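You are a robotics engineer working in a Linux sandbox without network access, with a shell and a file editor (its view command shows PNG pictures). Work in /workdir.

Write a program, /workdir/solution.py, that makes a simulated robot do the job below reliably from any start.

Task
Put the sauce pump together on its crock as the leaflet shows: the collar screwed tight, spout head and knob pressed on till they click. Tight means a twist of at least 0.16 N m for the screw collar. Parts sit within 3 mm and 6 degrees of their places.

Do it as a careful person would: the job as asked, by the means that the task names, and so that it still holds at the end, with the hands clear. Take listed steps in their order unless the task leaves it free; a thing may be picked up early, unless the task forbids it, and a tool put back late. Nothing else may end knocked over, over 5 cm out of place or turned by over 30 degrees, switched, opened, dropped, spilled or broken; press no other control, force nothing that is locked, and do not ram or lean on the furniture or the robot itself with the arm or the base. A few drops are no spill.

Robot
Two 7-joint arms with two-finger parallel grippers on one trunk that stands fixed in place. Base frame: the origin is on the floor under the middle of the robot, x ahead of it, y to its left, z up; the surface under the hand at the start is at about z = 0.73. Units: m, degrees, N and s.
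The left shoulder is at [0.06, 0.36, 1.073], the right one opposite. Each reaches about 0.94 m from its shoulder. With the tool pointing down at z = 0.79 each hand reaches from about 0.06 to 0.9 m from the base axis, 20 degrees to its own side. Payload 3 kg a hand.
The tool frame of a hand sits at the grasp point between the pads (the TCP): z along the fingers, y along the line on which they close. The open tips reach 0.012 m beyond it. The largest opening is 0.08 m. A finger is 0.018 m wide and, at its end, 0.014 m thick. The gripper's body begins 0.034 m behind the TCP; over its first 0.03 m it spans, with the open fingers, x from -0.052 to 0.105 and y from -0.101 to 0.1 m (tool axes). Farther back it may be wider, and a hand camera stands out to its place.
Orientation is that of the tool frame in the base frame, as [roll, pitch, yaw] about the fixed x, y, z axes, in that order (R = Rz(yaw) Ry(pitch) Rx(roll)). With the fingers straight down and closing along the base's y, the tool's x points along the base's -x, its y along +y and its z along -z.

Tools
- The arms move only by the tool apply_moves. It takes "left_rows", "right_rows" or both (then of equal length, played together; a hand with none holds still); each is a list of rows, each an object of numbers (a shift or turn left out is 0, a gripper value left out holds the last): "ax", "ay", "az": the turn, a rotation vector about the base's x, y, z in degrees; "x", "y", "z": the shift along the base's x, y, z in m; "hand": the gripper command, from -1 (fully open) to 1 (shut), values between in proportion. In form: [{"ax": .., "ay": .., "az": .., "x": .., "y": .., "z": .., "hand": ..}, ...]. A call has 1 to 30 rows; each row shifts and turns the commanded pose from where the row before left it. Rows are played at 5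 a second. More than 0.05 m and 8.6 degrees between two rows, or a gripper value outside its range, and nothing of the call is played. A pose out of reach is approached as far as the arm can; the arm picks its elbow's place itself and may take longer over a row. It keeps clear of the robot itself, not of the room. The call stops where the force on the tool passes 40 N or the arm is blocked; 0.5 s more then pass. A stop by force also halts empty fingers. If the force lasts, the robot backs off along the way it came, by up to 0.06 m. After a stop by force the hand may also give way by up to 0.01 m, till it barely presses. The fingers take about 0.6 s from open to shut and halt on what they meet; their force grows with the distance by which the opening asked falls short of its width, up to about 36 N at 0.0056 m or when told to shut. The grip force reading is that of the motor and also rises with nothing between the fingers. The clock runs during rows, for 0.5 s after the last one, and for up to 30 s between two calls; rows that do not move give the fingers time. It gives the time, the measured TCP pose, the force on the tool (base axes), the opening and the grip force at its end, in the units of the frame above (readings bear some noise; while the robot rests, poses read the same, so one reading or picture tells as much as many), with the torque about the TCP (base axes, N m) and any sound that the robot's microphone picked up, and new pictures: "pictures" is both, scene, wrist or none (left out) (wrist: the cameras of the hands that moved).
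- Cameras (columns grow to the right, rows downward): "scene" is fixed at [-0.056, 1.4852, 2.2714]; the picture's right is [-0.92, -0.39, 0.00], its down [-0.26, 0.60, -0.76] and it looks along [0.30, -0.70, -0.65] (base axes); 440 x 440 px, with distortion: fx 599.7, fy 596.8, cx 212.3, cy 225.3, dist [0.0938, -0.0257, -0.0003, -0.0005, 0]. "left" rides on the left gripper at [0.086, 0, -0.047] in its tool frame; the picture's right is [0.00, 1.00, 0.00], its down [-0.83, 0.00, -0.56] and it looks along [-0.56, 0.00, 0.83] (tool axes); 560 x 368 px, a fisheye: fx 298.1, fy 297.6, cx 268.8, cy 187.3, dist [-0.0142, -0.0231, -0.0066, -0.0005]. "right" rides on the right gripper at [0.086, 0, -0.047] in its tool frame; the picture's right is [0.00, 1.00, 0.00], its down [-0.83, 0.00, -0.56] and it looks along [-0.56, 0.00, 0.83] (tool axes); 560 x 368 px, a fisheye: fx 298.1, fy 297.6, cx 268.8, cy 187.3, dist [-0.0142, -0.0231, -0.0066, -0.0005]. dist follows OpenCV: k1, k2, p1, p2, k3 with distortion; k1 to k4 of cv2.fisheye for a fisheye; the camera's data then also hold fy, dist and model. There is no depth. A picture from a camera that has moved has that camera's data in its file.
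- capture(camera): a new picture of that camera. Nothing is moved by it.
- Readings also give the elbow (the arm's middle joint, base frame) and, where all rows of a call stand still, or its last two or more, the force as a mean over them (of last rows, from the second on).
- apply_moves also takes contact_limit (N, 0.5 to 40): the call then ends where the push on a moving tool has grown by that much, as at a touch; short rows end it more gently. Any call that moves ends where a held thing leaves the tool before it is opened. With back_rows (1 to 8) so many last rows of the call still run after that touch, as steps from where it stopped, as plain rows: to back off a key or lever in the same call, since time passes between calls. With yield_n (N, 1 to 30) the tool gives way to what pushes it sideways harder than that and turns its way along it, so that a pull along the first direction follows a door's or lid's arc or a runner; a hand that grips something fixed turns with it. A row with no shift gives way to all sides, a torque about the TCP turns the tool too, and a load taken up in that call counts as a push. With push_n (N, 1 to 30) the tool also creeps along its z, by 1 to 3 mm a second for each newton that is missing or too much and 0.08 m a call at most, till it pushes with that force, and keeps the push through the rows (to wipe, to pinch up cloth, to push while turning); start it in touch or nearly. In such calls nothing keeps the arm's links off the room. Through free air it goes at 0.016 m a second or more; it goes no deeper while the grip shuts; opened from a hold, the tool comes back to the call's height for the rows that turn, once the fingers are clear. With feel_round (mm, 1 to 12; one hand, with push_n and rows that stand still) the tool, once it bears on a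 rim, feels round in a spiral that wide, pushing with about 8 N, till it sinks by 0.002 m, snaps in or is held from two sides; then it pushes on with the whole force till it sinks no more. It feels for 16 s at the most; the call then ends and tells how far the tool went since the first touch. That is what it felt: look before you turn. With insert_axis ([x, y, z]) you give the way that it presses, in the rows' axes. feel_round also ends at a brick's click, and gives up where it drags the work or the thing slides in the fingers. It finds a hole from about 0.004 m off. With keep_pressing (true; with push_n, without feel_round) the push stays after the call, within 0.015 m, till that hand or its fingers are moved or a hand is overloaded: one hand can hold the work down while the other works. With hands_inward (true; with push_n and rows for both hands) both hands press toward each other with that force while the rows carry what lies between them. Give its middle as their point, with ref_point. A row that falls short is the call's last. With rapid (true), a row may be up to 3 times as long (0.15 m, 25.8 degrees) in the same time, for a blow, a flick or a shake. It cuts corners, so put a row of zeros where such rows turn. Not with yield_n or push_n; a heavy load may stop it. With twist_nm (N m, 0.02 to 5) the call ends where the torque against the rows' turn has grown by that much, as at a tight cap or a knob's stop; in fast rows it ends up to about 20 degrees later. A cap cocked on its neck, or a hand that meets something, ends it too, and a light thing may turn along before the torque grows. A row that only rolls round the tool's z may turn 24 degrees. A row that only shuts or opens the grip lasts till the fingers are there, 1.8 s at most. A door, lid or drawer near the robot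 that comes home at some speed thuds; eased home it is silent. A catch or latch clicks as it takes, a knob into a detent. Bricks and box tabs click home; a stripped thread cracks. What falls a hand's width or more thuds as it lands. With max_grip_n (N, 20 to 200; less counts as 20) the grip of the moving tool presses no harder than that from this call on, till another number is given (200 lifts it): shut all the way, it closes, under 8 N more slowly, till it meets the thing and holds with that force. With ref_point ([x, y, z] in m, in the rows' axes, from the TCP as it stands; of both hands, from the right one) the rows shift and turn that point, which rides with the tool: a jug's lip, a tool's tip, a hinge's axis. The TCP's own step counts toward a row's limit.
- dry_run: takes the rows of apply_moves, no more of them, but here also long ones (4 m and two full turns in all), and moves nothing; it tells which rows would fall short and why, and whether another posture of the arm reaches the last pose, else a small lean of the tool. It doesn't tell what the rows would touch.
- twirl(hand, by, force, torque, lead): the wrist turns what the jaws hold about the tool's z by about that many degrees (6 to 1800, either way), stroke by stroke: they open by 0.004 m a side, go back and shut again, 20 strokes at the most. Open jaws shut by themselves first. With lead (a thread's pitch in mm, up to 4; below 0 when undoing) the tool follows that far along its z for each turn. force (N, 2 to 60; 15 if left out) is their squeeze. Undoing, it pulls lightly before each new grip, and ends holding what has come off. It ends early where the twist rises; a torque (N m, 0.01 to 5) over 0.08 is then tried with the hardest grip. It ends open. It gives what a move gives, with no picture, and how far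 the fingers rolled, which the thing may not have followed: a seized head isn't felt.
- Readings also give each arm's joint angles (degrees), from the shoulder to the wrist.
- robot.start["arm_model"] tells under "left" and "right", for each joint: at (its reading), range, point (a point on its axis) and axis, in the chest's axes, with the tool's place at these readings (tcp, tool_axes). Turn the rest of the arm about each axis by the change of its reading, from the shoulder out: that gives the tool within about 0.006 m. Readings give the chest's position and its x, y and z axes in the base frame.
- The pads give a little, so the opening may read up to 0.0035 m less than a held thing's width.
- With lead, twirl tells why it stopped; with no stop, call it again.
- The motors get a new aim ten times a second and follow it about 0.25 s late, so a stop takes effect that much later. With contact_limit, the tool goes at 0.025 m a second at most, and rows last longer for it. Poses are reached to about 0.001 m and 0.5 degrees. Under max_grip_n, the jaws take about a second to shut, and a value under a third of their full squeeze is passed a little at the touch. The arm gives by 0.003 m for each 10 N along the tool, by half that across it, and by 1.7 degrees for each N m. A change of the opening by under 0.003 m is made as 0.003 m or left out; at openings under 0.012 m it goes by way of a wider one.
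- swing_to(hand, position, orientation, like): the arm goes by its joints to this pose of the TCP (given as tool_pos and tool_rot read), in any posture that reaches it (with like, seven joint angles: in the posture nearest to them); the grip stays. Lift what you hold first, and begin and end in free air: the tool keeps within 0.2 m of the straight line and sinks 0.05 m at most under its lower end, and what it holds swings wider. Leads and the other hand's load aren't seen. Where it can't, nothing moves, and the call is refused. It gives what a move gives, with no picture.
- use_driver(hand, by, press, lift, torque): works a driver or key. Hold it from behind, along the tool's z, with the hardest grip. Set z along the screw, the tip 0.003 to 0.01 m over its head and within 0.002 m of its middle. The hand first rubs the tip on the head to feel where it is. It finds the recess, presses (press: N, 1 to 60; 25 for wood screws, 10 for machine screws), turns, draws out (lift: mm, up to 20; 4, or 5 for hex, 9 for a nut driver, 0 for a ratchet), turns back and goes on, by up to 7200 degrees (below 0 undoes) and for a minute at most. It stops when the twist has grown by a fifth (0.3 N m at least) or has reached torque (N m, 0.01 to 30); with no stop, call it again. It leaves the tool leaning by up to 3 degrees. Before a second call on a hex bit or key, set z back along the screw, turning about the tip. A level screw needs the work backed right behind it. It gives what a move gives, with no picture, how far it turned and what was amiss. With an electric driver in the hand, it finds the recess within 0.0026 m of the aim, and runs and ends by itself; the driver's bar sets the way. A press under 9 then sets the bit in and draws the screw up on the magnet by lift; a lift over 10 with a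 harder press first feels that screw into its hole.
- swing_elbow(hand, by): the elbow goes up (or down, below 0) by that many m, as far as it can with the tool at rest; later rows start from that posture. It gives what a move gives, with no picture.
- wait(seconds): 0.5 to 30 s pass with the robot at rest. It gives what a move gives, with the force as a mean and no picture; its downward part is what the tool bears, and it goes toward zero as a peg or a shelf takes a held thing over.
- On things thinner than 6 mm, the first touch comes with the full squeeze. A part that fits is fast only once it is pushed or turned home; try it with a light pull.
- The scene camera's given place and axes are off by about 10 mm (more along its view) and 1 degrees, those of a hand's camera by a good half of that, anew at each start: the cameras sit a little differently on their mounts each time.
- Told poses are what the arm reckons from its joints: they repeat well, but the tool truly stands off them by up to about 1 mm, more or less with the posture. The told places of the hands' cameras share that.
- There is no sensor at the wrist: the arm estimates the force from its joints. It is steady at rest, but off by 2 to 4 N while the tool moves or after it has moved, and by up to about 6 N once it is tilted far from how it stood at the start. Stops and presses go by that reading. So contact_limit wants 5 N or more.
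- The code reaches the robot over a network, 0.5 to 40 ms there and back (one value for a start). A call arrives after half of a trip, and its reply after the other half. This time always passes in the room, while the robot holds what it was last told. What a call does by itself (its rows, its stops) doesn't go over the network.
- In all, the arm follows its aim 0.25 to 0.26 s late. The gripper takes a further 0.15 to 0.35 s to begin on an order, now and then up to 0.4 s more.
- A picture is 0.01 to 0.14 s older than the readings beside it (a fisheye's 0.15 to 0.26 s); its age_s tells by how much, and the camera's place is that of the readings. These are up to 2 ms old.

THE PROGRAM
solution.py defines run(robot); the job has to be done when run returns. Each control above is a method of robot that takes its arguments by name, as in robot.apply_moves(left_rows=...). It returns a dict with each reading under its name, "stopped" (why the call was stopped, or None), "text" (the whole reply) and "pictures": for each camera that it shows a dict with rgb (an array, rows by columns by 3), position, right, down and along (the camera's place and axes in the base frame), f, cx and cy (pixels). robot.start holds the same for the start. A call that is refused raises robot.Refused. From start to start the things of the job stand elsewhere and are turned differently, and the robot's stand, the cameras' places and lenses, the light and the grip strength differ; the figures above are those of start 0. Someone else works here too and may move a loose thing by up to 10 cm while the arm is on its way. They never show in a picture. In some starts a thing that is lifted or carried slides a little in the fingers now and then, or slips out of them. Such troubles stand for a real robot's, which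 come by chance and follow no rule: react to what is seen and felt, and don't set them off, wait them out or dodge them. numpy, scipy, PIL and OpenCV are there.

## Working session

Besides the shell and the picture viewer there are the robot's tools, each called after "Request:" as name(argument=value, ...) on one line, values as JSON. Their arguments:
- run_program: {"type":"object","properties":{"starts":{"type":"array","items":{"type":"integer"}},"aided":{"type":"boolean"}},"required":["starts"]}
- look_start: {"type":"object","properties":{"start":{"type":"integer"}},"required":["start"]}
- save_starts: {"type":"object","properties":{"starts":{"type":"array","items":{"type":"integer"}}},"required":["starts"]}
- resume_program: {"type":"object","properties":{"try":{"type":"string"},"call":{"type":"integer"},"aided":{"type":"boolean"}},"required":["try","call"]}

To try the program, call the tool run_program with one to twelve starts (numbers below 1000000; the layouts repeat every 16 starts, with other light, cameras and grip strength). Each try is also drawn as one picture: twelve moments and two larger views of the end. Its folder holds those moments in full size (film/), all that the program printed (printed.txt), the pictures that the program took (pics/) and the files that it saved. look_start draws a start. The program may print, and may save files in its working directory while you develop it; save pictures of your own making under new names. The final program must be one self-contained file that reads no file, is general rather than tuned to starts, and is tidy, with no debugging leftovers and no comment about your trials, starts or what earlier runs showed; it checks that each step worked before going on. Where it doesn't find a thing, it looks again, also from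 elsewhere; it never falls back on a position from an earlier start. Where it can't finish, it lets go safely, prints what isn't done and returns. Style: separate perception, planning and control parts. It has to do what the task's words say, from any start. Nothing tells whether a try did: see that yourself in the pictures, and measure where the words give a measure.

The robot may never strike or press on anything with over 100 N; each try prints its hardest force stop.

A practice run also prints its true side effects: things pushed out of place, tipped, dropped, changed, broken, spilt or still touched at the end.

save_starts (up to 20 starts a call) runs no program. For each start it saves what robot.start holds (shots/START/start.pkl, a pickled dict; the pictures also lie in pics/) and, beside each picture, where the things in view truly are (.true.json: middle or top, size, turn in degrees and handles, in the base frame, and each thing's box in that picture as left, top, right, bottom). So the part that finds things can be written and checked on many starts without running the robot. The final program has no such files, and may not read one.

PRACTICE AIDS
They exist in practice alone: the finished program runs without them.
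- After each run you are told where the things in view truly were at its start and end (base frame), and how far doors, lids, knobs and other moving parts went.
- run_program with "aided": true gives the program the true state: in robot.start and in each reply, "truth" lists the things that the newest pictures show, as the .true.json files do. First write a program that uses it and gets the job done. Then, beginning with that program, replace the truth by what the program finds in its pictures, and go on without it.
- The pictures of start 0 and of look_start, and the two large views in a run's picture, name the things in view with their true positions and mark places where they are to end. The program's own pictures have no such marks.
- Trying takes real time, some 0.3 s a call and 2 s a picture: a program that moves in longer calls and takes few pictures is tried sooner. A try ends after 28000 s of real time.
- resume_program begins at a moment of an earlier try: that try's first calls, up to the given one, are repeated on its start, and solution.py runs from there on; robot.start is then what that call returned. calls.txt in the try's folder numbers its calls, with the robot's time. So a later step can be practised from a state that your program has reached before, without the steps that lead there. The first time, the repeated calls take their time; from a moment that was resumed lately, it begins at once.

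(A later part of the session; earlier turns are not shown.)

```bash
cd /workdir && cat src/e_plan.py
```

```text
# ======================================================================================
# Planning
# ======================================================================================

@dataclass(frozen=True)
class Step:
    """One step of the leaflet. Heights are those of the part's underside over the crock's."""
    shape: Shape
    guide: Shape    # the fitted part that it goes into or onto
    way: str        # "set", "drop", "screw" or "snap"
    entry: float    # where it comes level with the guide's top
    touch: float    # where it first bears on the pump; for a drop, the height of the finger tips
    seat: float     # where it ends
    width: float    # its width between the fingers
    tips: float     # how far over its underside the finger tips take it
    waist: float = None     # how far from its underside the fingers take it when it has fallen over
    aside: float = 0.0      # how far from its axis the fingers take it


STEPS = (
    Step(LID, CROCK, "set", entry=0.105, touch=0.098, seat=0.098, width=0.040, tips=0.012),
    Step(BARREL, LID, "set", entry=0.126, touch=0.016, seat=0.016, width=0.032, tips=0.116, waist=0.091),
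    Step(BALL, BARREL, "drop", entry=0.143, touch=0.145, seat=0.019, width=0.018, tips=0.002),
    Step(SPRING, BARREL, "drop", entry=0.143, touch=0.145, seat=0.040, width=0.025, tips=0.043, waist=0.045),
    Step(PLUNGER, BARREL, "set", entry=0.143, touch=0.100, seat=0.100, width=0.012, tips=0.056, waist=0.065),
    Step(COLLAR, PLUNGER, "screw", entry=0.188, touch=0.121, seat=0.112, width=0.050, tips=0.023),
    Step(HEAD, PLUNGER, "snap", entry=0.188, touch=0.181, seat=0.176, width=0.034, tips=0.005),
    Step(KNOB, HEAD, "snap", entry=0.211, touch=0.203, seat=0.202, width=0.040, tips=0.003),
)
PIN_GRIP = replace(STEPS[-2], width=0.009, tips=0.0275)    # the spout head by its pin, to move it only
WALL_GRIP = Step(CROCK, None, "set", entry=0.0, touch=0.0, seat=0.0, width=0.007, tips=0.087, aside=0.05)
LAST_LOW_STEP = STEPS[4]    # after it the pump is tall enough to hinder the hand
THREAD_PITCH, CROCK_SHIFT = 0.003, 0.036

SIDES = {"left": 1, "right": -1}
DOWN = np.diag([-1.0, 1.0, -1.0])
CAMERA = np.array([0.086, 0.0, -0.047])
FULL_OPENING, GRASP_SLACK, PALM_BEHIND = 0.08, 0.014, 0.034
WRIST_BACK, WRIST_ASIDE, UPPER_ARM, FOREARM, ARM_RADIUS = 0.207, 0.088, 0.327, 0.392, 0.056
ROLL_RANGE, SWIVEL = (-192.0, 102.0), 28.0
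TILTS = (0, 5, -5, 10, -10, 15, -13, -16, 20, 25, 30, 40)
RAISING_TILTS, STEEPEST = (40, 35, 45), 58    # a fallen part is taken at a slant and set up at the opposite one
HAND_BOXES = (((-0.021, 0.021), (-0.102, 0.102), (-0.070, -0.034)),     # body
              ((-0.026, 0.026), (-0.102, 0.102), (-0.112, -0.070)),
              ((-0.032, 0.032), (-0.090, 0.090), (-0.160, -0.112)),     # flange
              ((0.070, 0.112), (-0.016, 0.016), (-0.083, -0.034)),      # camera
              ((0.030, 0.070), (-0.008, 0.008), (-0.110, -0.060)),
              ((-0.055, -0.021), (-0.018, 0.018), (-0.112, -0.040)))    # cable


@dataclass(frozen=True)
class Pose:
    """A tool pose with a level closing axis. Yaw isn't wrapped; a tilt over zero raises the camera."""
    pos: np.ndarray
    yaw: float = 0.0
    tilt: float = 0.0

    @property
    def rot(self):
        return turn("ZY", [self.yaw, self.tilt]) @ DOWN

    def shifted(self, shift):
        return replace(self, pos=self.pos + shift)

    def at_height(self, z):
        return self.shifted((z - self.pos[2]) * UP)

    def toward(self, goal, step=0.04):
        """Evenly spaced poses up to a goal, each within a row of the last."""
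        shift, yaw, tilt = goal.pos - self.pos, goal.yaw - self.yaw, goal.tilt - self.tilt
        count = int(max(np.linalg.norm(shift) / step, np.hypot(yaw, tilt) / 7.5)) + 1
        return [Pose(self.pos + share * shift, self.yaw + share * yaw, self.tilt + share * tilt)
                for share in np.arange(1, count + 1) / count]

    def carrying(self, held):
        """Where a body is that has the given pose in the tool frame."""
        return Body(held.shape, self.pos + self.rot @ held.pos, self.rot @ held.rot)


def in_tool(body, pos, rot):
    return Body(body.shape, (body.pos - pos) @ rot, rot.T @ body.rot)


def box_points(boxes, spacing):
    """Points on the faces of boxes."""
    points = []
    for box in boxes:
        sides = [np.linspace(a, b, 2 + int(abs(b - a) / spacing)) for a, b in box]
        grid = np.stack(np.meshgrid(*sides, indexing="ij"), -1)
        outer = np.ones(grid.shape[:3], bool)
        outer[1:-1, 1:-1, 1:-1] = False
        points.append(grid[outer])
    return np.concatenate(points)


PALM, OPEN_FINGERS = box_points(HAND_BOXES, 0.011), box_points(finger_boxes(FULL_OPENING), 1.0)


def shoulder(side):
    return np.array([0.06, 0.36 * SIDES[side], 1.073])


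def wrist_roll(side, pose):
    """About the angle that the arm's last joint has at this pose."""
    return SIDES[side] * (pose.yaw - heading(pose.pos - WRIST_BACK * pose.rot[:, 2] - shoulder(side)))


def yaw_for_roll(side, pos, roll):
    return heading(pos - shoulder(side)) + SIDES[side] * roll


def wrist_centre(side, pose):
    axis = pose.rot[:, 2]
    wrist = pose.pos - WRIST_BACK * axis
    back = shoulder(side) - wrist
    return wrist + WRIST_ASIDE * unit(back - axis * np.dot(back, axis))


def spare_reach(side, pose):
    return UPPER_ARM + FOREARM - np.linalg.norm(wrist_centre(side, pose) - shoulder(side))


def arm_balls(side, pose):
    """Middles of the balls that cover the wrist and the forearm, which bulges toward the other arm.
    As the arm picks its elbow's place itself, the wrist may swivel some way round the tool's axis."""
    wrist, axis = wrist_centre(side, pose), pose.rot[:, 2]
    span = min(np.linalg.norm(wrist - shoulder(side)), UPPER_ARM + FOREARM)
    along = unit(wrist - shoulder(side))
    left = unit(np.cross(UP, along))
    ahead = (span ** 2 + UPPER_ARM ** 2 - FOREARM ** 2) / (2 * span)
    elbow = shoulder(side) + ahead * along + np.sqrt(max(UPPER_ARM ** 2 - ahead ** 2, 0.0)) * np.cross(along, left)
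    flange, bulge, balls = pose.pos - WRIST_BACK * axis, -0.085 * SIDES[side] * left, []
    for swivel in Rotation.from_rotvec(np.outer([-SWIVEL, 0.0, SWIVEL], axis), degrees=True):
        joint, cheek = flange + swivel.apply([wrist - flange, wrist + bulge - flange])
        corners = np.array([pose.pos - 0.14 * axis, flange, joint, cheek, (cheek + elbow) / 2, elbow])
        balls.extend(np.linspace(corners[:-1], corners[1:], 5, endpoint=False))
    return np.vstack(balls)


def tip_drop(tilt):
    """How far the finger tips reach below the middle of the pads."""
    return 0.007 * np.cos(np.radians(tilt)) + 0.009 * abs(np.sin(np.radians(tilt)))


def grasp_pose(step, body, yaw, tilt):
    """The tool pose that takes a part. One that lies sets the yaw, give or take half turns."""
    if body.lies:
        pose = Pose(body.at(step.waist), yaw + wrap(2 * (body.heading - yaw)) / 2, tilt)
        pose = pose.at_height(max(pose.pos[2], TABLE + 0.0015 + tip_drop(tilt)))
    else:
        pose = Pose(body.at(step.tips + tip_drop(tilt)), yaw, tilt)
    return pose.shifted(pose.rot @ ([0.0, step.aside, 0.0] - PAD_MIDDLE))


def headroom(body, grasp):
    """How far over a grasp the tool is when the finger tips are level with the part's top."""
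    return body.top - grasp.pos[2] + PAD_MIDDLE[2] + tip_drop(grasp.tilt)


def upright_tilt(held):
    """The tilt of the tool that brings a held part upright."""
    axis = DOWN @ held.axis
    return float(-np.degrees(np.arctan2(axis[0], axis[2])))


def holding_pose(held, goal, yaw):
    """The tool pose with this yaw that holds a part at a goal's place and lean."""
    upright = upright_tilt(held)
    pose = Pose(goal.pos, yaw, upright - np.copysign(goal.lean, upright))
    return pose.shifted(-pose.rot @ held.pos)


def release_height(step, held):
    """How high over the crock's underside the held part's is when it is let go or first bears."""
    if step.way != "drop":
        return step.touch
    pose = Pose(held.pos, 0.0, upright_tilt(held))
    return step.touch + (pose.rot @ (held.pos - PAD_MIDDLE))[2] + tip_drop(pose.tilt)


@dataclass
class Transfer:
    """How to take a part and where to bring it: onto the pump, or to a better spot on the table."""
    grip: Step
    side: str
    grasp: Pose
    place: Pose
    cost: float
    spot: Body = None


def cheapest(transfers):
    return min(filter(None, transfers), key=lambda transfer: transfer.cost, default=None)


class Planner:
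    """Chooses arms and tool poses by a cost that counts tilt, narrow gaps and a stretched arm."""
    AWKWARD, ASKEW = 60, 15

    def __init__(self, scene):
        self.scene = scene
        self.shunned = []   # (side, pose, extra cost) of poses that turned out badly

    # ---- reach and room

    def travel_height(self, pose, held=None):
        """The height at which the tool and what it holds pass over everything."""
        tallest = max([TABLE + BARREL.height] + [body.top for body in self.scene.bodies()])
        points = [PALM, OPEN_FINGERS] + ([held.surface()] if held else [])
        return tallest + 0.025 - (np.vstack(points) @ pose.rot[2]).min()

    def over(self, pose, held=None):
        return pose.at_height(max(pose.pos[2], self.travel_height(pose, held)))

    def route(self, side, start, goal, held):
        """Poses on the way between two, clear over everything and drawn in where the arm would be too short."""
        poses = [self.over(pose, held) for pose in start.toward(goal, 0.036)[:-1]]
        inward = [unit((shoulder(side) - pose.pos) * [1, 1, 0]) for pose in poses]
        return [pose.shifted(1.2 * max(0.01 - spare_reach(side, pose), 0.0) * way) for pose, way in zip(poses, inward)]

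    def strain(self, side, pose, height):
        """The cost of reaching a pose and the place over it at the given height."""
        spare = min(spare_reach(side, pose), spare_reach(side, pose.at_height(height)))
        roll = wrist_roll(side, pose)
        if (spare < 0.005 or not ROLL_RANGE[0] <= roll <= ROLL_RANGE[1] or abs(pose.tilt) > STEEPEST
                or SIDES[side] * pose.pos[1] < -0.25):
            return np.inf
        shun = sum(cost for arm, bad, cost in self.shunned if arm == side and abs(pose.tilt - bad.tilt) < 4
                   and abs(pose.yaw - bad.yaw) < 12 and np.hypot(*(pose.pos - bad.pos)[:2]) < 0.02)
        return 25000 * max(0.035 - spare, 0.0) ** 2 + 0.02 * abs(roll + 30) + shun

    def crowding(self, side, pose, grip, solids, part):
        """The cost of the hand's and the arm's nearness to the solids, the table, the clutter and the part."""
        def fingers(opening, spacing):
            return pose.pos + box_points(finger_boxes(opening), spacing) @ pose.rot.T

        palm, own = pose.pos + PALM @ pose.rot.T, columns([] if part.lies else [part])
        hand = np.vstack([palm, fingers(grip.width + GRASP_SLACK, 0.005)])
        near = solids[np.hypot(*(solids[:, :2] - pose.pos[:2]).T) < solids[:, 2] + 0.2]
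        room = min(gap(hand, near).min(), gap(arm_balls(side, pose), solids).min() - ARM_RADIUS,
                   palm[:, 2].min() - TABLE, gap(palm, own).min() + 0.005)
        if part.shape.spout and grip is not PIN_GRIP:
            jaws = np.vstack([fingers(grip.width - 0.002, 0.003), fingers(grip.width + GRASP_SLACK, 0.003)])
            room = min(room, 2 * gap(jaws, own[np.hypot(*(own[:, :2] - part.pos[:2]).T) > 0.01]).min())
        if room < 0.003:
            return np.inf
        edge, depth = self.scene.clutter.nearness(hand)
        return 2e5 * max(0.016 - room, 0.0) ** 2 + min(2e5 * max(0.012 - edge, 0.0) ** 2, 100) + 1000 * depth

    # ---- grasping and placing

    def grasps(self, grip, body, favoured, tilts=TILTS):
        """Ways to take a part that are in reach and clear, as (cost, side, pose), tilt by tilt."""
        solids = columns(self.scene.bodies(without=body.shape))
        for tilt in tilts:
            height, found = self.travel_height(Pose(body.pos, 0.0, tilt)) + grip.tips, []
            for side, roll in itertools.product(SIDES, np.arange(ROLL_RANGE[0] + 2, ROLL_RANGE[1], 140 if body.lies else 3)):
                pose = grasp_pose(grip, body, yaw_for_roll(side, body.pos, roll), tilt)
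                cost = self.strain(side, pose, height)
                if np.isfinite(cost):
                    cost += self.crowding(side, pose, grip, solids, body) + abs(tilt - tilts[0]) + 4 * (side != favoured)
                    found.append((cost, side, pose))
            yield sorted((grasp for grasp in found if np.isfinite(grasp[0])), key=itemgetter(0))

    def placing(self, side, grip, held, goal, askew=np.inf):
        """The best pose to hold a part at a goal, with its cost; missing the goal's heading costs as given."""
        solids = columns(self.scene.bodies(without=held.shape))
        solids = solids[(np.hypot(*(solids[:, :2] - goal.pos[:2]).T) > 0.006) | (solids[:, 2] > goal.shape.radius + 0.02)]
        yaws = [(yaw_for_roll(side, goal.pos, roll), 0.0) for roll in np.arange(ROLL_RANGE[0] + 10, ROLL_RANGE[1], 15)]
        if held.shape.spout or goal.lies:
            aligned = wrap(goal.heading - holding_pose(held, goal, 0.0).carrying(held).heading)
            yaws = [(aligned + turns, 0.0) for turns in (-360, 0, 360)] + [(yaw, askew) for yaw, _ in yaws]
        poses = [(holding_pose(held, goal, yaw), extra) for yaw, extra in yaws]
        height, best = self.travel_height(poses[0][0], held), (np.inf, None)
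        for cost, pose in sorted(((self.strain(side, pose, height) + extra, pose) for pose, extra in poses), key=itemgetter(0)):
            if cost < best[0]:
                best = min(best, (cost + self.crowding(side, pose, grip, solids, pose.carrying(held)), pose), key=itemgetter(0))
        return best

    def fitting_goal(self, step, held):
        """Where on the pump the held part is to be let go or to bear."""
        pos = self.scene.fitted(step.guide).pos * [1, 1, 0] + (TABLE + release_height(step, held)) * UP
        return Body(step.shape, pos, turn("z", self.scene.label))

    def fitting(self, side, step, held):
        """The best pose to hold a part on the pump, with its cost. A spout can be turned afterwards."""
        return self.placing(side, step, held, self.fitting_goal(step, held), self.ASKEW)

    def direct(self, step, body, favoured):
        """The best way to bring a part onto the pump in one grasp, or None."""
        if body.lies and step.touch + step.waist < step.entry + 0.015:
            return None
        best, placings, tilts = None, {}, RAISING_TILTS if body.lies else TILTS
        for tilt, grasps in zip(tilts, self.grasps(step, body, favoured, tilts)):
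            for cost, side, pose in grasps:
                if best and cost >= best.cost:
                    break
                key = (side, pose.tilt, pose.yaw if step.shape.spout or body.lies else 0)
                if key not in placings:
                    placings[key] = self.fitting(side, step, in_tool(body, pose.pos, pose.rot))
                more, place = placings[key]
                best = cheapest([best, place and Transfer(step, side, pose, place, cost + more)])
            if best and best.cost <= abs(tilt - tilts[0]) + 5:
                break
        return best

    def free_spots(self, shape, lying=False):
        """Roomy places on the table near the middle of the work area, the best first."""
        spots, solids = table_grid(((0.50, 0.76), (-0.24, 0.25)), 0.02).reshape(-1, 3), columns(self.scene.bodies(without=shape))
        room = np.minimum(gap(spots, solids), self.scene.clutter.lookup(self.scene.clutter.room, spots))
        merit = np.minimum(room, 0.11) - 0.15 * np.hypot(spots[:, 0] - 0.6, spots[:, 1])
        for i in np.argsort(-merit)[:32:2]:
            for degrees in (180, 150, -150, 120, -120, 90, -90) if lying else range(0, 360, 45) if shape.spout else [0]:
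                spot = on_table(shape, spots[i], degrees, lying)
                foot = spot.surface()
                if min(gap(foot, solids).min(), self.scene.clutter.lookup(self.scene.clutter.room, foot).min()) > 0.025:
                    yield spot

    def setting_aside(self, side, grip, held):
        """A free spot for the held part and the pose that puts it there, or None."""
        for lying in (False, True) if held.shape.fallen else [False]:
            options = [(*self.placing(side, grip, held, spot), spot) for spot in itertools.islice(self.free_spots(held.shape, lying), 16)]
            _, place, spot = min(options, key=itemgetter(0), default=(np.inf, None, None))
            if place:
                return spot, place
        return None

    def foresee(self, step):
        """A planner for the scene as it will be at a later step."""
        later = copy.copy(self)
        scene = later.scene = copy.copy(self.scene)
        scene.pump, scene.loose = list(scene.pump), dict(scene.loose)
        for earlier in STEPS[:STEPS.index(step)]:
            if scene.loose.pop(earlier.shape, None):
                scene.pump.append(Body(earlier.shape, scene.pump[0].pos + earlier.seat * UP, turn("z", scene.label)))
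        return later

    def by_way_of_table(self, step, favoured, lying=False):
        """The best way to move a part now to a spot from where it can go on in its turn, or None."""
        body, later, best = self.scene.loose[step.shape], self.foresee(step), None
        tilts, grips = RAISING_TILTS if body.lies and not lying else TILTS, [step, PIN_GRIP] if step.shape.spout else [step]
        if lying:
            grips = [replace(step, waist=waist) for waist in np.linspace(step.waist, 0.024, 3)]
        grasps = [(cost + 15 * (grip is PIN_GRIP), grip, side, pose) for grip in grips
                  for found in self.grasps(grip, body, favoured, tilts) for cost, side, pose in found[:3]
                  if lying or abs(upright_tilt(in_tool(body, pose.pos, pose.rot))) <= STEEPEST]
        grasps = sorted(grasps, key=itemgetter(0))[:6]
        for spot in itertools.islice(self.free_spots(step.shape, lying), 48 if lying else 12) if grasps else ():
            later.scene.loose[step.shape] = spot
            onward = later.direct(step, spot, favoured) or lying and later.by_way_of_table(step, favoured)
            for cost, grip, side, pose in grasps if onward else ():
                more, place = self.placing(side, grip, in_tool(body, pose.pos, pose.rot), spot)
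                best = cheapest([best, place and Transfer(grip, side, pose, place, cost + more + onward.cost + 15, spot)])
            if best and best.cost < grasps[0][0] + self.AWKWARD * (1.0 if lying else 0.65):
                break
        return best

    def transfer(self, step, favoured, relay=True):
        """The way to get a part onto the pump in its turn: directly, or first to a better spot. None if there is none."""
        body = self.scene.loose[step.shape]
        best = self.foresee(step).direct(step, body, favoured)
        for lying in (False, True) if body.lies else [False]:
            if not best or relay and best.cost > self.AWKWARD:
                best = cheapest([best, self.by_way_of_table(step, favoured, lying)])
        return best

    # ---- making room

    def hardship(self, step):
        """What a step is going to cost at best. The late parts can be moved before the plunger goes in."""
        if step.way == "screw" and not self.foresee(STEPS[-1]).screwing():
            return np.inf
        best = self.foresee(min(step, LAST_LOW_STEP, key=STEPS.index)).transfer(step, None)
        best = best or self.foresee(step).transfer(step, None)
        return best.cost if best else np.inf

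    def making_room(self):
        """If the crock stands too much in the way or too far off: the arm, grasp and small shift that help most."""
        costs = {step: self.hardship(step) for step in STEPS}
        crock, best, bound = self.scene.pump[0], None, max(costs.values()) - self.AWKWARD
        trace("hardship", [round(c) if np.isfinite(c) else c for c in costs.values()])  # DEV
        if bound < self.AWKWARD:
            return None
        grasps = sorted(itertools.chain.from_iterable(self.grasps(WALL_GRIP, crock, None, TILTS[:6])), key=itemgetter(0))
        solids, clutter = columns(self.scene.loose.values()), self.scene.clutter
        for shift in (CROCK_SHIFT * turn("z", degrees)[:, 0] for degrees in (180, 150, 210, 120, 240, 90, 270, 60, 300)):
            later, wall = self.foresee(STEPS[0]), crock.shifted(shift).surface()
            later.scene.pump = [crock.shifted(shift)]
            way = next(((side, pose, shift) for _, side, pose in grasps if np.isfinite(
                self.strain(side, pose.shifted(shift), self.travel_height(pose))
                + self.crowding(side, pose.shifted(shift), WALL_GRIP, solids, crock.shifted(shift)))), None)
            if way and min(gap(wall, solids).min(), clutter.lookup(clutter.room, wall).min()) > 0.008:
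                under = list(itertools.takewhile(lambda cost: cost < bound, map(later.hardship, sorted(costs, key=costs.get)[::-1])))
                if len(under) == len(STEPS):
                    best, bound = way, max(under) - 10
                    if bound < self.AWKWARD:
                        break
        trace("room", best, bound)  # DEV
        return best

    # ---- working on the pump

    def turning(self, step, twist, favoured):
        """A grasp on the pump's top part, as (side, pose, twist), with as much of the twist as the wrist allows."""
        body = self.scene.fitted(step.shape)
        for share in (1.0, 0.5, 0.25):
            for _, side, pose in itertools.chain.from_iterable(self.grasps(step, body, favoured)):
                on_the_way = pose.toward(grasp_pose(step, body, pose.yaw + share * twist, pose.tilt))
                if all(np.isfinite(self.strain(side, later, self.travel_height(pose))) for later in on_the_way):
                    return side, pose, share * twist
        return None

    def screwing(self):
        """The arm that best reaches the collar from straight above, or None."""
        collar = self.scene.fitted(COLLAR)
        poses = {side: Pose(collar.at(0.04), yaw_for_roll(side, collar.pos, -30)) for side in SIDES}
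        costs = {side: self.strain(side, pose, self.travel_height(pose)) for side, pose in poses.items()}
        side = min(costs, key=costs.get)
        return side if np.isfinite(costs[side]) else None

    def looking(self, point, azimuths, sides, distance, tilts):
        """The arm and pose to look at a point from about one of the given azimuths and a distance, or None."""
        options, heights = [], {tilt: self.travel_height(Pose(point, 0.0, tilt)) for tilt in tilts}
        for side, azimuth, swerve, tilt, nearer in itertools.product(
                sides, azimuths, (0, 20, -20, 45, -45, 90, -90, 135, -135), tilts, (0.0, min(distance, 0.04))):
            yaw = yaw_for_roll(side, point, -45)
            pose = Pose(point, yaw + wrap(azimuth + swerve - 180 - yaw), tilt)
            pose = pose.shifted(-pose.rot @ CAMERA - (distance - nearer) * turn("z", pose.yaw)[:, 0])
            pose = pose.at_height(max(heights[tilt], point[2] + 0.04))
            cost = self.strain(side, pose, pose.pos[2]) + abs(swerve) / 2 + abs(tilt) + 200 * nearer
            if np.isfinite(cost):
                depth = self.scene.clutter.nearness(pose.pos + PALM @ pose.rot.T)[1]
                options.append((cost + 1000 * depth + 12 * (side != sides[0]), side, pose))
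        return min(options, key=itemgetter(0))[1:] if options else None
```

```bash
cd /workdir && sed -n 1,330p src/f_ctrl.py
```

```text
# ======================================================================================
# Control
# ======================================================================================

class Setback(Exception):
    """Something went otherwise than planned, perhaps on the way to a pose."""

    def __init__(self, reason, pose=None):
        super().__init__(reason)
        self.pose = pose


class Moved(Setback):
    """A thing isn't where it was."""


def as_rows(steps):
    return [dict(zip(("x", "y", "z", "ax", "ay", "az"), map(float, step))) for step in steps]


def hand_command(opening):
    return 1 - 2 * min(opening, FULL_OPENING) / FULL_OPENING


class Arm:
    """One arm with its gripper and wrist camera."""
    STRAIGHT = [-20, -38, 0, 153, 0, 65, -20]

    def __init__(self, robot, side):
        self.robot, self.side, self.mount = robot, side, Mount()
        self.held = None    # the part between the fingers, in the tool frame
        self.grip, self.held_width, self.held_looks = None, 0.0, None
        self.sounds = []
        self.read(robot.start)

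    def read(self, reply):
        def get(name):
            return np.array(reply[f"{self.side}_{name}"])

        self.pos, self.rot = get("tool_pos"), Rotation.from_euler("xyz", get("tool_rot"), degrees=True).as_matrix()
        self.force, self.torque, self.opening = get("force"), get("ft_torque"), float(get("grip_width"))
        self.joints, self.reply = get("joint angles"), reply
        self.sounds += [line for line in reply.get("text", "").splitlines() if line.startswith("heard")]

    @property
    def pose(self):
        level, about = self.rot @ DOWN, yaw_for_roll(self.side, self.pos, self.joints[6])
        tilt = np.degrees(np.arctan2(-level[2, 0], level[2, 2]))
        return Pose(self.pos, about + wrap(heading(level[:, 1]) - 90 - about), tilt)

    @property
    def load(self):
        """Where the held part is, or None."""
        return self.held and Body(self.held.shape, self.pos + self.rot @ self.held.pos, self.rot @ self.held.rot)

    @property
    def twisted(self):
        """Whether the elbow has wandered aside, which narrows the reach."""
        return abs(self.joints[2]) > 35

    @property
    def clicked(self):
        return any("snap" in line or "click" in line for line in self.sounds)

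    def steps_through(self, poses):
        """The shifts and turns that lead from the present pose through the given ones."""
        return np.array([np.r_[b.pos - a.pos, Rotation.from_matrix(b.rot @ a.rot.T).as_rotvec(degrees=True)]
                         for a, b in zip([self] + poses, poses)])

    def reaches(self, poses):
        """Asks the robot whether the arm could go through at most thirty poses."""
        reply = self.robot.dry_run(**{f"{self.side}_rows": as_rows(self.steps_through(poses))})
        return "fall short" not in reply["text"]

    def play(self, rows, **options):
        """Plays rows; tells whether they all ran. Raises if the held part is lost on the way."""
        for start in range(0, len(rows), 30):
            self.read(self.robot.apply_moves(**{f"{self.side}_rows": rows[start:start + 30]}, **options))
            if self.held and (self.opening < self.held_width - 0.005 or "left the tool" in str(self.reply["stopped"])):
                trace("SLIP", self.load.pos, self.opening, self.held_width)  # DEV
                name, self.held = self.held.shape.name, None
                raise Setback(f"the {name} slipped out of the fingers")
            if self.reply["stopped"]:
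                return False
        return True

    def move(self, goal, step=0.04, via=(), opening=None, **options):
        """Goes to a pose, straight or by way of others; tells whether nothing stopped it."""
        corners = [self.pose, *via, goal]
        steps = self.steps_through([pose for a, b in zip(corners, corners[1:]) for pose in a.toward(b, step)])
        counts = 1 + (np.linalg.norm(steps[:, 3:], axis=1) / 8.5).astype(int)
        rows = as_rows(np.repeat(steps / counts[:, None], counts, axis=0))
        if opening is not None and not self.held:
            rows[0]["hand"] = hand_command(opening)
        return self.play(rows, **options)

    def go(self, goal, step=0.04, via=(), exact=True, **options):
        """Goes to a pose through what should be free air."""
        for attempt in range(3):
            if not self.move(goal, step, () if attempt else via, **options):
                raise Setback(f"the {self.side} arm was stopped: {self.reply['stopped']}", goal)
            if not exact or np.linalg.norm(self.pos - goal.pos) < 0.003 and abs(self.pose.yaw - goal.yaw) < 2:
                return
        raise Setback(f"the {self.side} arm doesn't reach {goal.pos.round(3)}", goal)

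    def straighten(self, goal):
        """Goes to a pose close by, into the posture with the elbow over the arm."""
        angles = Rotation.from_matrix(goal.rot).as_euler("xyz", degrees=True)
        trace("STRAIGHTEN", self.side, self.joints)  # DEV
        with contextlib.suppress(self.robot.Refused):
            self.read(self.robot.swing_to(hand=self.side, position=goal.pos.tolist(), orientation=angles.tolist(),
                                          like=self.STRAIGHT))
        trace("   to", self.joints, self.pos)  # DEV

    def rest(self, rows=2, **options):
        self.play([{"x": 0.0}] * rows, **options)

    def shut(self, width):
        """Closes the fingers on something that should be this wide."""
        self.play([{"hand": 1.0}])
        if abs(self.opening - width + 0.001) > 0.0035:
            raise Setback(f"the fingers closed to {self.opening:.4f} m instead of {width} m")

    def open(self, opening):
        self.held = None
        self.play([{"hand": hand_command(opening)}])

    def hold(self, body, grip):
        """Notes that the fingers have closed on a part, and how it looks there."""
        self.held, self.grip, self.held_width = in_tool(body, self.pos, self.rot), grip, self.opening
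        self.held_looks = portrait(body, self.look())

    def look(self):
        self.rest(pictures="wrist")
        note_view(self)  # DEV
        return View(self.reply["pictures"][self.side], self.mount, self.pos, self.rot, self.opening, self.load)

    def snap(self, depth):
        """Presses down, at most so deep, till something clicks, then eases the push; tells whether it clicked."""
        rest, start, pressed = self.force, self.pos[2], 0.0
        while not self.clicked and pressed < 0.018 and start - self.pos[2] < depth:
            push = self.force - rest
            if push[2] > 30 or np.hypot(*push[:2]) > 12:
                break
            self.play([{"z": -0.001}])
            pressed += 0.001
        trace("  snap", self.sounds, round(pressed, 3), round(start - self.pos[2], 4), round(depth, 4), rest, self.force)  # DEV
        self.play([{"z": float(pressed - (start - self.pos[2])) / 4}] * 4)
        return self.clicked

    def bear_down(self, push, drawn_in):
        """Takes up a lasting push. The arm bows outward under a push, so it is drawn in by as much."""
        inward = unit((shoulder(self.side) - self.pos) * [1, 1, 0])
        self.play(as_rows(np.outer([0.5, 0.5, 0.0, 0.0, 0.0], drawn_in * inward)), push_n=push, keep_pressing=True)

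    def stroke(self, free, most):
        """Turns the gripped collar clockwise, pressing so that the lid doesn't turn along: briskly for the
        free angle, then feeling the twist. Gives the angle turned and whether the collar came tight."""
        press = {"push_n": 22, "keep_pressing": True}
        turned, twists, tight = 7.5 * int(np.clip(free, 0, most) / 7.5), [0.0], False
        self.bear_down(press["push_n"], 0.0018)
        self.play([{"az": -7.5}] * round(turned / 7.5), **press)
        yaws = [true_yaws()]  # DEV
        while turned + 6 <= most and not tight:
            angle = 3.0 if max(twists) > 0.22 else 6.0
            self.play([{"az": -angle}], **press)
            yaws.append(true_yaws())  # DEV
            turned += angle
            twists.append(self.torque[2])
            tight = sum(twists[-8:]) / 8 > 0.28 or sum(twists[-16:]) / 16 > 0.21
        trace("  stroke", round(free), turned, tight, self.pos[2], " ".join(f"{t * 100:.0f}" for t in twists[1:]))  # DEV
        trace("    yaws collar, lid, crock", *(" ".join(f"{a:.0f}" for a in row) + " |" for row in wrap(np.diff(yaws, axis=0).T)))  # DEV
        self.bear_down(1, -0.0018)
        return turned, tight


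class Job:
    """Carries out the leaflet's steps, checking each, and starts a step anew after a setback."""
    STATIONS = ((0.52, 0.24, 15, 10), (0.72, 0.14, 18, 0), (0.66, 0.26, -80, 0),    # x, y, wrist roll, tilt
                (0.76, 0.24, -140, 0), (0.52, 0.0, 38, 10), (0.66, 0.02, 102, 0))
    RETAKES = ((0.0, 0.0, 0, WORK_AREA), (-0.04, 0.04, -22, WORK_AREA), (-0.06, 0.14, -42, WIDE_AREA))
    PROBES = np.array([(0, 0), (0, 0), (1, 0), (-1, 0), (0, 1), (0, -1), (2, 0), (-2, 0)]) * 0.0013
    OVERHEAD = 1.0
    TRIES = 5

    def __init__(self, robot):
        self.arms = {side: Arm(robot, side) for side in SIDES}
        self.arm = self.arms["right"]
        self.scene = Scene()
        self.planner = Planner(self.scene)
        self.todo = list(STEPS)
        self.relayed, self.placed, self.snapped = set(), set(), set()
        self.room_made = False
        self.handled = None     # the part last touched, which may have fallen over
        self.offered = False    # whether the present step's part has been over the pump
        self.bore = None        # how strongly a part showed in the barrel before it was dropped in

    # ---- getting about

    def rise(self, least=0.0):
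        pose = self.arm.pose
        height = max(self.planner.travel_height(pose, self.arm.held), least)
        if pose.pos[2] < height - 0.003:
            self.arm.move(pose.at_height(min(pose.pos[2] + 0.02, height)), step=0.01)
            self.arm.move(pose.at_height(height))

    def travel(self, goal, opening=None, exact=True):
        """Brings the tool over a pose, clear of everything on the way."""
        self.rise()
        arm = self.arm
        goal = self.planner.over(goal, arm.held)
        arm.go(goal, via=self.planner.route(arm.side, arm.pose, goal, arm.held), exact=exact, opening=opening)

    def park(self):
        aside = Pose(np.array([0.38, 0.48 * SIDES[self.arm.side], 1.08]))
        self.rise(self.OVERHEAD - 0.02)
        self.travel(aside, FULL_OPENING, exact=False)
        if self.arm.twisted and not self.arm.held:
            self.arm.straighten(aside)

    def use(self, side):
        if side != self.arm.side or self.arm.twisted and not self.arm.held:
            self.park()
        self.arm = self.arms[side]
        return self.arm

    @property
    def holder(self):
        return next((arm for arm in self.arms.values() if arm.held), None)

    # ---- looking

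    def look_at(self, point, azimuths, distance=CAMERA[0], tilts=(0, 15, -15), sides=None):
        sides = sides or sorted(SIDES, key=lambda side: side != self.arm.side)
        way = self.planner.looking(point, azimuths, sides, distance, tilts)
        if way is None:
            raise Setback(f"no camera gets a view of {point.round(3)}")
        self.use(way[0])
        self.travel(way[1], FULL_OPENING)
        return self.arm.look()

    def overview(self, ahead, aside, swerve):
        """Pictures of the whole table from both cameras."""
        views = []
        for side in sorted(SIDES, key=lambda side: side == self.arm.side):
            self.use(side)
            for x, y, roll, tilt in self.STATIONS:
                station = np.array([x + ahead, SIDES[side] * (y + aside), self.OVERHEAD])
                self.travel(Pose(station, yaw_for_roll(side, station, roll + swerve), tilt), FULL_OPENING, exact=False)
                views.append(self.arm.look())
        return views

    def survey(self):
        """Finds the pump and the parts still to be fitted, looking again from other places if one is missing."""
        for *offsets, area in self.RETAKES:
            views, held = self.overview(*offsets), self.holder and self.holder.held.shape
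            if self.offered and not held and self.scene.find_pump(views) > PRESENT:
                self.confirm(self.todo[0])
            shapes = [step.shape for step in self.todo if step not in self.placed and step.shape is not held]
            complete = self.scene.take_stock(views, shapes, area, self.handled)
            for body in self.scene.bodies(): compare("survey", body)  # DEV
            if complete:
                self.offered = False
                return
        missing = [shape for shape in shapes if shape not in self.scene.loose] + [CROCK]
        raise Setback(f"the {missing[0].name} is nowhere to be seen")

    def check_loose(self, shape, views):
        """Measures a loose part in the newest picture, and in all of them if they agree."""
        before, others = self.scene.loose[shape], self.scene.bodies(without=shape)
        score, body = measure_resting(before, views[-1:], others)
        compare(f"rest {score:.2f}", body)  # DEV
        if score < PRESENT - 0.05:
            raise Moved(f"the {shape.name} isn't where it was")
        if len(views) > 1 and np.linalg.norm(body.pos - before.pos) < 0.004:
            body = measure_resting(body, views, others)[1]
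            compare(f"  both", body)  # DEV
        self.scene.loose[shape] = body.shifted((before.pos - body.pos) * UP)
        return self.scene.loose[shape]

    def check_pump(self, view):
        score = self.scene.measure_pump([view])
        compare(f"pump {score:.2f}", self.scene.pump[-1])  # DEV
        if score < PRESENT:
            raise Moved("the crock isn't where it was")

    def check_held(self, view, doubt=0.001):
        """Measures the held part and takes that over if its underside or its lean has changed beyond doubt."""
        arm = self.arm
        score, body = measure_held(arm.load, arm.held_looks, view)
        held = in_tool(body, arm.pos, arm.rot)
        slid, swung = held.pos - arm.held.pos, upright_tilt(held) - upright_tilt(arm.held)
        compare(f"  held {score:.2f} d {(slid * 1000).round(1)} swing {swung:.1f} nominal", arm.load)  # DEV
        if score > PRESENT - 0.05 and (abs(slid[0]) > doubt or abs(slid[2]) > 1.5 * doubt or abs(swung) > 1500 * doubt):
            arm.held = held
            compare("  ADOPTED", arm.load)  # DEV

    def read_label(self):
        """Looks at the crock's label from both sides and measures its heading; gives the pictures."""
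        views = []
        for aside in (35, -35, 125, -125):
            views.append(self.look_at(self.scene.pump[0].pos, [self.scene.label + aside], 0.18))
            self.check_pump(views[-1])
            label, clarity = find_label(self.scene.pump[0], views, self.scene.loose.values())
            trace("  label", label, round(clarity, 2), truth_label())  # DEV
            if len(views) > 1 and clarity > 0.4:
                self.scene.label = label
                return views
        raise Setback("the crock's label can't be made out")

    def peer(self, shape):
        """Looks straight down the barrel, from the same place each time; tells how strongly a part shows there."""
        barrel = self.scene.fitted(BARREL)
        sides = sorted(SIDES, key=lambda side: -SIDES[side] * barrel.pos[1])
        view = self.look_at(barrel.at(BARREL.height), range(0, 360, 45), 0.0, [18], sides)
        self.check_pump(view)
        trace("  bore", shape.name, round(float(bore_sign(shape, self.scene.fitted(BARREL), view)), 3))  # DEV
        return bore_sign(shape, self.scene.fitted(BARREL), view)

    def shows_on_pump(self, step):
        """Looks from up to three sides whether the step's part sits on the pump, and if so adds it to the scene."""
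        height = TABLE + (step.touch if step.way == "screw" else step.seat)
        body = Body(step.shape, self.scene.fitted(step.guide).pos * [1, 1, 0] + height * UP, turn("z", self.scene.label))
        top, azimuth, views = body.at(step.shape.height), self.arm.pose.yaw + 180, []
        self.rise(top[2] + 0.04)
        for aside in (0, 120, -120):
            views.append(self.look_at(top, [azimuth + aside]))
            if self.scene.note_fitted(body, views, 0.003 + (step.touch - step.seat) * (step.way == "snap")):
```

```bash
cd /workdir && sed -n 331,700p src/f_ctrl.py; cat src/y_dev.py
```

```text
                return True
        return False

    def confirm(self, step):
        """Tells whether the step's part has come to its place, and notes that."""
        if self.peer(step.shape) > self.bore + 0.09 if step.way == "drop" else self.shows_on_pump(step):
            self.placed.add(step)
            self.offered, self.handled = False, None
        return step in self.placed

    # ---- taking and putting down

    def bears_out(self, transfer):
        """Asks the robot whether the arm reaches along a transfer; a pose that it doesn't is shunned from now on."""
        arm, planner, body = self.use(transfer.side), self.planner, self.scene.loose[transfer.grip.shape]
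        start, poses, held = planner.over(arm.pose), [], None
        for goal in (transfer.grasp, transfer.place):
            way = planner.route(arm.side, start, planner.over(goal, held), held)
            poses += [start, *way[::1 + len(way) // 10], planner.over(goal, held), goal]
            if not arm.reaches(poses):
                trace("  UNREACHED", goal)  # DEV
                planner.shunned.append((arm.side, goal, np.inf))
                return False
            held = in_tool(body, goal.pos, goal.rot)
            start = planner.over(goal, held)
        return True

    def lower_around(self, grip, body, yaw, tilt):
        """Lowers the open fingers around a part and closes them."""
        grasp = grasp_pose(grip, body, yaw, tilt)
        for height in (headroom(body, grasp) + 0.006, 0.004, 0.0):
            self.arm.go(grasp.shifted(height * UP), step=0.004, contact_limit=9)
        self.arm.shut(grip.width)
        trace("  grip", self.arm.opening, (self.arm.pos - grasp.pos).round(4) * 1000)  # DEV

    def take(self, transfer):
        """Measures a part from two sides, grasps it and lifts it."""
        grip, shape, yaw, tilt = transfer.grip, transfer.grip.shape, transfer.grasp.yaw, transfer.grasp.tilt
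        trace("TAKE", shape.name, transfer.side, round(yaw), tilt, round(transfer.cost), transfer.spot and transfer.spot.pos)  # DEV
        arm = self.use(transfer.side)
        views, body = [], self.scene.loose[shape]
        if shape is not BALL:    # it mirrors the table, so its outline shows only from close by
            views.append(self.look_at(body.middle, (yaw + 90, yaw - 90), 0.10, sides=[arm.side]))
            body = self.check_loose(shape, views)
        grasp = grasp_pose(grip, body, yaw, tilt)
        self.travel(grasp, grip.width + GRASP_SLACK)
        arm.go(grasp.shifted((headroom(body, grasp) + 0.025) * UP), step=0.015)
        views.append(arm.look())
        body, self.handled = self.check_loose(shape, views), shape
        self.lower_around(grip, body, yaw, tilt)
        across = arm.rot[:, 1]
        del self.scene.loose[shape]
        arm.hold(body.shifted(across * np.dot(arm.pos - body.middle, across)), grip)
        self.rise()

    def put_down(self, spot, place):
        """Sets the held part down on a free spot of the table."""
        arm = self.arm
        self.travel(place)
        self.check_held(arm.look())
        pose = holding_pose(arm.held, spot, place.yaw)
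        arm.go(pose.shifted(0.025 * UP), step=0.02)
        arm.move(pose.shifted(-0.003 * UP), step=0.002, contact_limit=7)
        self.scene.loose[spot.shape] = spot
        arm.open(arm.grip.width + GRASP_SLACK)
        self.rise()

    def set_aside(self):
        arm = self.use(self.holder.side)
        way = self.planner.setting_aside(arm.side, arm.grip, arm.held)
        if way is None:
            raise Setback(f"there is no free spot for the {arm.held.shape.name}")
        self.put_down(*way)

    def make_room(self):
        """Slides the empty crock a little by its wall, if the job can't well be done where it stands."""
        way = self.planner.making_room()
        if way:
            side, grasp, shift = way
            arm = self.use(side)
            self.travel(grasp, WALL_GRIP.width + GRASP_SLACK)
            self.check_pump(arm.look())
            self.lower_around(WALL_GRIP, self.scene.pump[0], grasp.yaw, grasp.tilt)
            self.room_made = True
            arm.go(arm.pose.shifted(shift), step=0.003)
            self.scene.pump = [self.scene.pump[0].shifted(shift)]
            arm.open(WALL_GRIP.width + GRASP_SLACK)
            self.rise()
            self.check_pump(arm.look())
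        self.room_made = True

    def bring_into_reach(self, step):
        """Moves a part over the table till it can well go onto the pump; gives the way to do that, or None."""
        for _ in range(12):
            transfer = self.planner.transfer(step, self.arm.side, relay=step not in self.relayed)
            if transfer is None or not transfer.spot and (step is not self.todo[0] or self.bears_out(transfer)):
                return transfer
            if transfer.spot and self.bears_out(transfer):
                self.take(transfer)
                self.put_down(transfer.spot, transfer.place)
                self.relayed.add(step)
        return None

    def fetch(self, step):
        """Takes the step's part. Awkward parts are moved first, while the pump is still low."""
        for later in self.todo[1:] if step is LAST_LOW_STEP else ():
            self.bring_into_reach(later)
        transfer = self.bring_into_reach(step)
        if transfer is None:
            raise Setback(f"there is no clear way to take the {step.shape.name}")
        self.take(transfer)

    # ---- fitting

    def over_pump(self, step, yaw, height, offset=(0.0, 0.0)):
        """The tool pose that holds the part over its guide, with its underside at this height."""
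        goal = self.planner.fitting_goal(step, self.arm.held)
        goal = goal.shifted(turn("z", yaw) @ [*offset, TABLE + height - goal.pos[2]])
        return holding_pose(self.arm.held, goal, yaw)

    def sight(self, doubt=0.001):
        view = self.arm.look()
        self.check_held(view, doubt)
        self.check_pump(view)

    def insert(self, step):
        """Lowers the held part into or onto the pump, probing round about if it catches on a rim, and lets go."""
        arm = self.use(self.holder.side)
        _, place = self.planner.fitting(arm.side, step, arm.held)
        if place is None:
            raise Setback(f"the {arm.side} arm can't bring the {step.shape.name} onto the pump")
        self.travel(place)
        self.offered = True
        self.sight()
        for attempt, offset in enumerate(self.PROBES):
            arm.go(self.over_pump(step, place.yaw, step.entry + 0.012), step=0.01)
            self.sight(0.0 if attempt else 0.001)
            arm.sounds.clear()
            for height in (0.006, 0.002):
                arm.move(self.over_pump(step, place.yaw, step.entry + height, offset), step=0.003, contact_limit=8)
            depth = release_height(step, arm.held)
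            goal = self.over_pump(step, place.yaw, depth - (0.0 if step.way == "drop" else 0.003), offset)
            trace("  aim", ((arm.pos - goal.pos) * 1000).round(1))  # DEV
            if arm.pos[2] - goal.pos[2] < 0.02 or arm.move(goal.shifted(0.012 * UP), step=0.004, contact_limit=8):
                arm.move(goal, step=0.002, contact_limit=8)
            height = arm.load.pos[2] - TABLE
            trace("  short", round((height - depth) * 1000, 1), arm.force, bool(arm.reply["stopped"]))  # DEV
            compare("  at", arm.load)  # DEV
            if height < depth + 0.003 and (step.way != "snap" or arm.snap(height - step.seat + 0.004)):
                self.snapped.add(step)
                arm.open(step.width + 0.010)
                return
            arm.move(arm.pose.at_height(self.over_pump(step, place.yaw, step.entry + 0.012).pos[2]), step=0.01)
        raise Setback(f"the {step.shape.name} doesn't go onto the {step.guide.name}")

    def adjust(self, step, twist):
        """Grips the pump's top part, presses it home if it hasn't clicked yet, and turns it."""
        way = self.planner.turning(step, twist, self.arm.side)
        if way is None:
            raise Setback(f"no arm reaches the {step.shape.name} on the pump")
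        side, grasp, twist = way
        trace("ADJUST", step.shape.name, side, grasp, twist)  # DEV
        arm = self.use(side)
        self.travel(grasp, step.width + GRASP_SLACK)
        self.check_pump(arm.look())
        body = self.scene.fitted(step.shape)
        self.lower_around(step, body, grasp.yaw, grasp.tilt)
        if step not in self.snapped:
            arm.sounds.clear()
            if not arm.snap(step.touch - step.seat + 0.004):
                raise Setback(f"the {step.shape.name} doesn't click")
            self.snapped.add(step)
        start = arm.pose
        for share in np.linspace(0, 1, 2 + int(abs(twist) / 45))[1:]:
            arm.move(grasp_pose(step, body, start.yaw + share * twist, start.tilt).at_height(start.pos[2]))
        arm.open(step.width + 0.010)
        self.rise()

    def align_spout(self, step):
        """Sees to it that the step's part has clicked and that the spout points over the label."""
        for _ in range(5):
            views, head = self.read_label(), self.scene.fitted(HEAD)
            views.append(self.look_at(head.at(0.05), (self.scene.label + 60, self.scene.label - 60)))
            twist = wrap(self.scene.label - self.scene.measure_spout(views))
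            compare(f"  twist {twist:.1f}", self.scene.fitted(HEAD))  # DEV
            if abs(twist) < 2.5 and step in self.snapped:
                return
            self.adjust(step, twist)
        raise Setback("the spout doesn't stay over the label")

    def screw(self, step):
        """Screws the collar down stroke by stroke, till it sits on its seat and feels tight."""
        side = self.planner.screwing()
        if side is None:
            raise Setback("no arm reaches the collar from above")
        arm, opening, grip_height, tight = self.use(side), step.width + GRASP_SLACK, None, False
        for _ in range(12):
            centre = self.scene.fitted(COLLAR).pos
            yaw = max(yaw_for_roll(side, centre, roll) for roll in (-150, 90))
            self.travel(Pose(centre, arm.pose.yaw if tight else yaw), opening)
            collar = self.follow_collar()
            left = collar.pos[2] - TABLE - step.seat
            if tight and left < 0.0015:
                return
            self.travel(Pose(collar.pos, yaw), opening)
            palm_on_rod = Pose(collar.pos, yaw).at_height(TABLE + step.entry - PALM_BEHIND)
            arm.go(palm_on_rod.shifted(0.02 * UP), step=0.015)
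            arm.go(palm_on_rod.shifted(0.008 * UP), step=0.004)
            if grip_height is None:
                arm.move(palm_on_rod.shifted(-0.004 * UP), step=0.001, contact_limit=6)
                grip_height = arm.pos[2] + 0.002
            arm.move(palm_on_rod.at_height(grip_height), step=0.002)
            arm.shut(step.width)
            turned, tight = arm.stroke(360 * (left - 0.0003) / THREAD_PITCH, 240)
            collar.pos[2] = max(collar.pos[2] - THREAD_PITCH * turned / 360, TABLE + step.seat)
            arm.open(opening)
        raise Setback("the collar doesn't come tight")

    def follow_collar(self):
        """Measures the pump anew. The collar's height is reckoned from its turns unless the picture says otherwise."""
        view = self.arm.look()
        self.check_pump(view)
        collar, (height, score) = self.scene.fitted(COLLAR), self.scene.measure_height([view])
        compare(f"  collar {score:.2f} reckoned {(collar.pos[2] - TABLE - 0.112) * 1000:.1f} seen {(height - TABLE - 0.112) * 1000:.1f}", collar)  # DEV
        if score > PRESENT and abs(height - collar.pos[2]) > 0.0016:
            collar.pos[2] = height
        return collar

    # ---- the whole job

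    def carry_out(self, step):
        if not self.room_made:
            self.make_room()
        if step not in self.placed:
            if not self.holder:
                if step.shape is HEAD:
                    self.read_label()
                if step.way == "drop":
                    self.bore = self.peer(step.shape)
                self.snapped.discard(step)
                self.fetch(step)
            self.insert(step)
            if not self.confirm(step):
                raise Setback(f"the {step.shape.name} doesn't show on the pump")
        if step.way == "screw":
            self.screw(step)
        elif step.way == "snap":
            self.align_spout(step)

    def recover(self, setback):
        """Gets clear and takes stock anew. A held part goes back onto the table unless only the scene changed."""
        if getattr(setback, "pose", None):
            self.planner.shunned.append((self.arm.side, setback.pose, 40))
        if not self.arm.held:
            self.arm.open(self.arm.opening + 0.010)
        self.rise(self.OVERHEAD - 0.02)
        self.survey()
        if self.holder and not (isinstance(setback, Moved) and self.holder.grip is self.todo[0]):
            self.set_aside()

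    def let_go(self):
        """Leaves a held part on a free spot or, failing that, on whatever is below it."""
        if self.holder and self.attempt(self.set_aside) and self.holder:
            arm = self.use(self.holder.side)
            arm.move(arm.pose.at_height(TABLE + 0.015), step=0.004, contact_limit=8)
        self.arm.open(self.arm.opening + 0.010)

    def attempt(self, action, *arguments):
        """Runs an action; gives what went wrong, if anything."""
        try:
            action(*arguments)
        except (Setback, self.arm.robot.Refused) as setback:
            print("Setback:", setback)
            trace("SETBACK", setback)  # DEV
            self.arm.robot.capture(camera="scene"); self.arm.robot.capture(camera=self.arm.side); show_truth()  # DEV
            return setback
        return None

    def run(self):
        """Does the steps in order and gets the hands clear; gives the steps that aren't done."""
        setback, setbacks = None, 0
        while self.todo and setbacks < self.TRIES:
            if setback or not self.scene.pump:
                setback = self.attempt(self.recover, setback)
            setback = setback or self.attempt(self.carry_out, self.todo[0])
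            setbacks = setbacks + 1 if setback else 0
            if not setback:
                self.todo.pop(0)
        self.attempt(self.let_go)
        self.attempt(self.park)
        return self.todo


def run(robot):
    robot = recorded(robot)  # DEV
    left = Job(robot).run()
    print("Not done: " + ", ".join(step.shape.name for step in left) if left else "The pump is put together.")


import pickle, time
TRUTH, LOG, LAST, FIRST = {}, [], {}, {}
TRUE_NAMES = {'sauce crock': CROCK, 'crock lid': LID, 'pump barrel': BARREL, 'valve ball': BALL, 'pump spring': SPRING, 'pump plunger': PLUNGER, 'screw collar': COLLAR, 'spout head': HEAD, 'push knob': KNOB}
def trace(*a):
    with open('trace.txt', 'a') as f: print(*a, file=f)
class recorded:
    def __init__(s, robot):
        s.robot, s.start, s.n, s.Refused = robot, robot.start, 0, robot.Refused
        s.note(robot.start)
    def note(s, r):
        names = [t['name'] for t in r.get('truth') or []]
        for t in r.get('truth') or []:
            if t['name'] in TRUE_NAMES:
                sh = TRUE_NAMES[t['name']]
                TRUTH[sh] = t; FIRST.setdefault(sh, t)
            if names.count(t['name']) > 1 or t['name'] in ('tier spacer', 'leaflet'): continue
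            p = LAST.get(t['name'])
            if p and np.hypot(*np.subtract(p['centre'], t['centre'])[:2]) > 0.004 and abs(t['foot_top_z'][0] - TABLE) < .003 and abs(p['foot_top_z'][0] - TABLE) < .003:
                trace('   MOVED', t['name'], p['centre'], '->', t['centre'], 'yaw', p['yaw'], t['yaw'], 'call', s.n, 'tcps', r['left_tool_pos'], r['right_tool_pos'])
            LAST[t['name']] = t
        with open('truths.pkl', 'ab') as f:
            pickle.dump((s.n, {k: v for k, v in r.items() if k not in ('pictures', 'arm_model')}), f)
        return r
    def __getattr__(s, name):
        def call(**k):
            r = getattr(s.robot, name)(**k); s.n += 1
            for l in r['text'].split('\n'):
                if not l.startswith(('time_s', 'left_', 'right_', 'chest')) and 'joints allow' not in l and 'changed by as much' not in l and 'picture' not in l and l.strip():
                    trace(f'   >> call {s.n} t={r.get("time_s")}', l[:160])
            LOG.append(s.n)
            return s.note(r)
        return call
def note_view(arm):
    with open('views.pkl', 'ab') as f:
        pickle.dump(dict(call=len(LOG), arm=arm.side, pic=arm.reply['pictures'][arm.side], pos=arm.pos, rot=arm.rot, width=arm.opening, truth=arm.reply.get('truth'),
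                         mount=dict(arm.mount.__dict__), held=arm.held and (arm.held.shape.name, arm.held.pos, arm.held.rot)), f)
def truth_label():
    return TRUTH and wrap(TRUTH[CROCK]['yaw'] - 90)
def true_yaws():
    return [TRUTH[s]['yaw'] if s in TRUTH else 0 for s in (COLLAR, LID, CROCK)]
def compare(tag, body):
    t = TRUTH.get(body.shape)
    if t is None:
        return trace('  ', tag, body.shape.name[:6], body.pos.round(4), f'lean {body.lean:.0f}', f'#{len(LOG)}')
    p = np.array([*t['centre'][:2], t['foot_top_z'][0]]); extra = ''; q = body.middle; q[2] = body.pos[2]
    if body.lies: p, q = np.array(t['centre']), body.middle
    if body.shape.spout:
        p -= 0.0325 * turn('z', t['yaw'] - 90)[:, 0]; extra = f"spin {wrap(heading(body.rot[:, 0]) - t['yaw'] + 90):.1f}"
    if t['tilt']: extra += f" TILT {t['tilt']}"
    trace('  ', tag, body.shape.name[:6], 'err', ((q - p) * 1000).round(1), extra, f'#{len(LOG)}')
def show_truth():
    for sh, t in TRUTH.items():
        f = FIRST.get(sh)
        if f and (f['centre'] != t['centre'] or t['tilt']): trace('   TRUTH', sh.name, f['centre'], '->', t['centre'], 'tilt', t['tilt'], 'yaw', t['yaw'])
ODD = []
```

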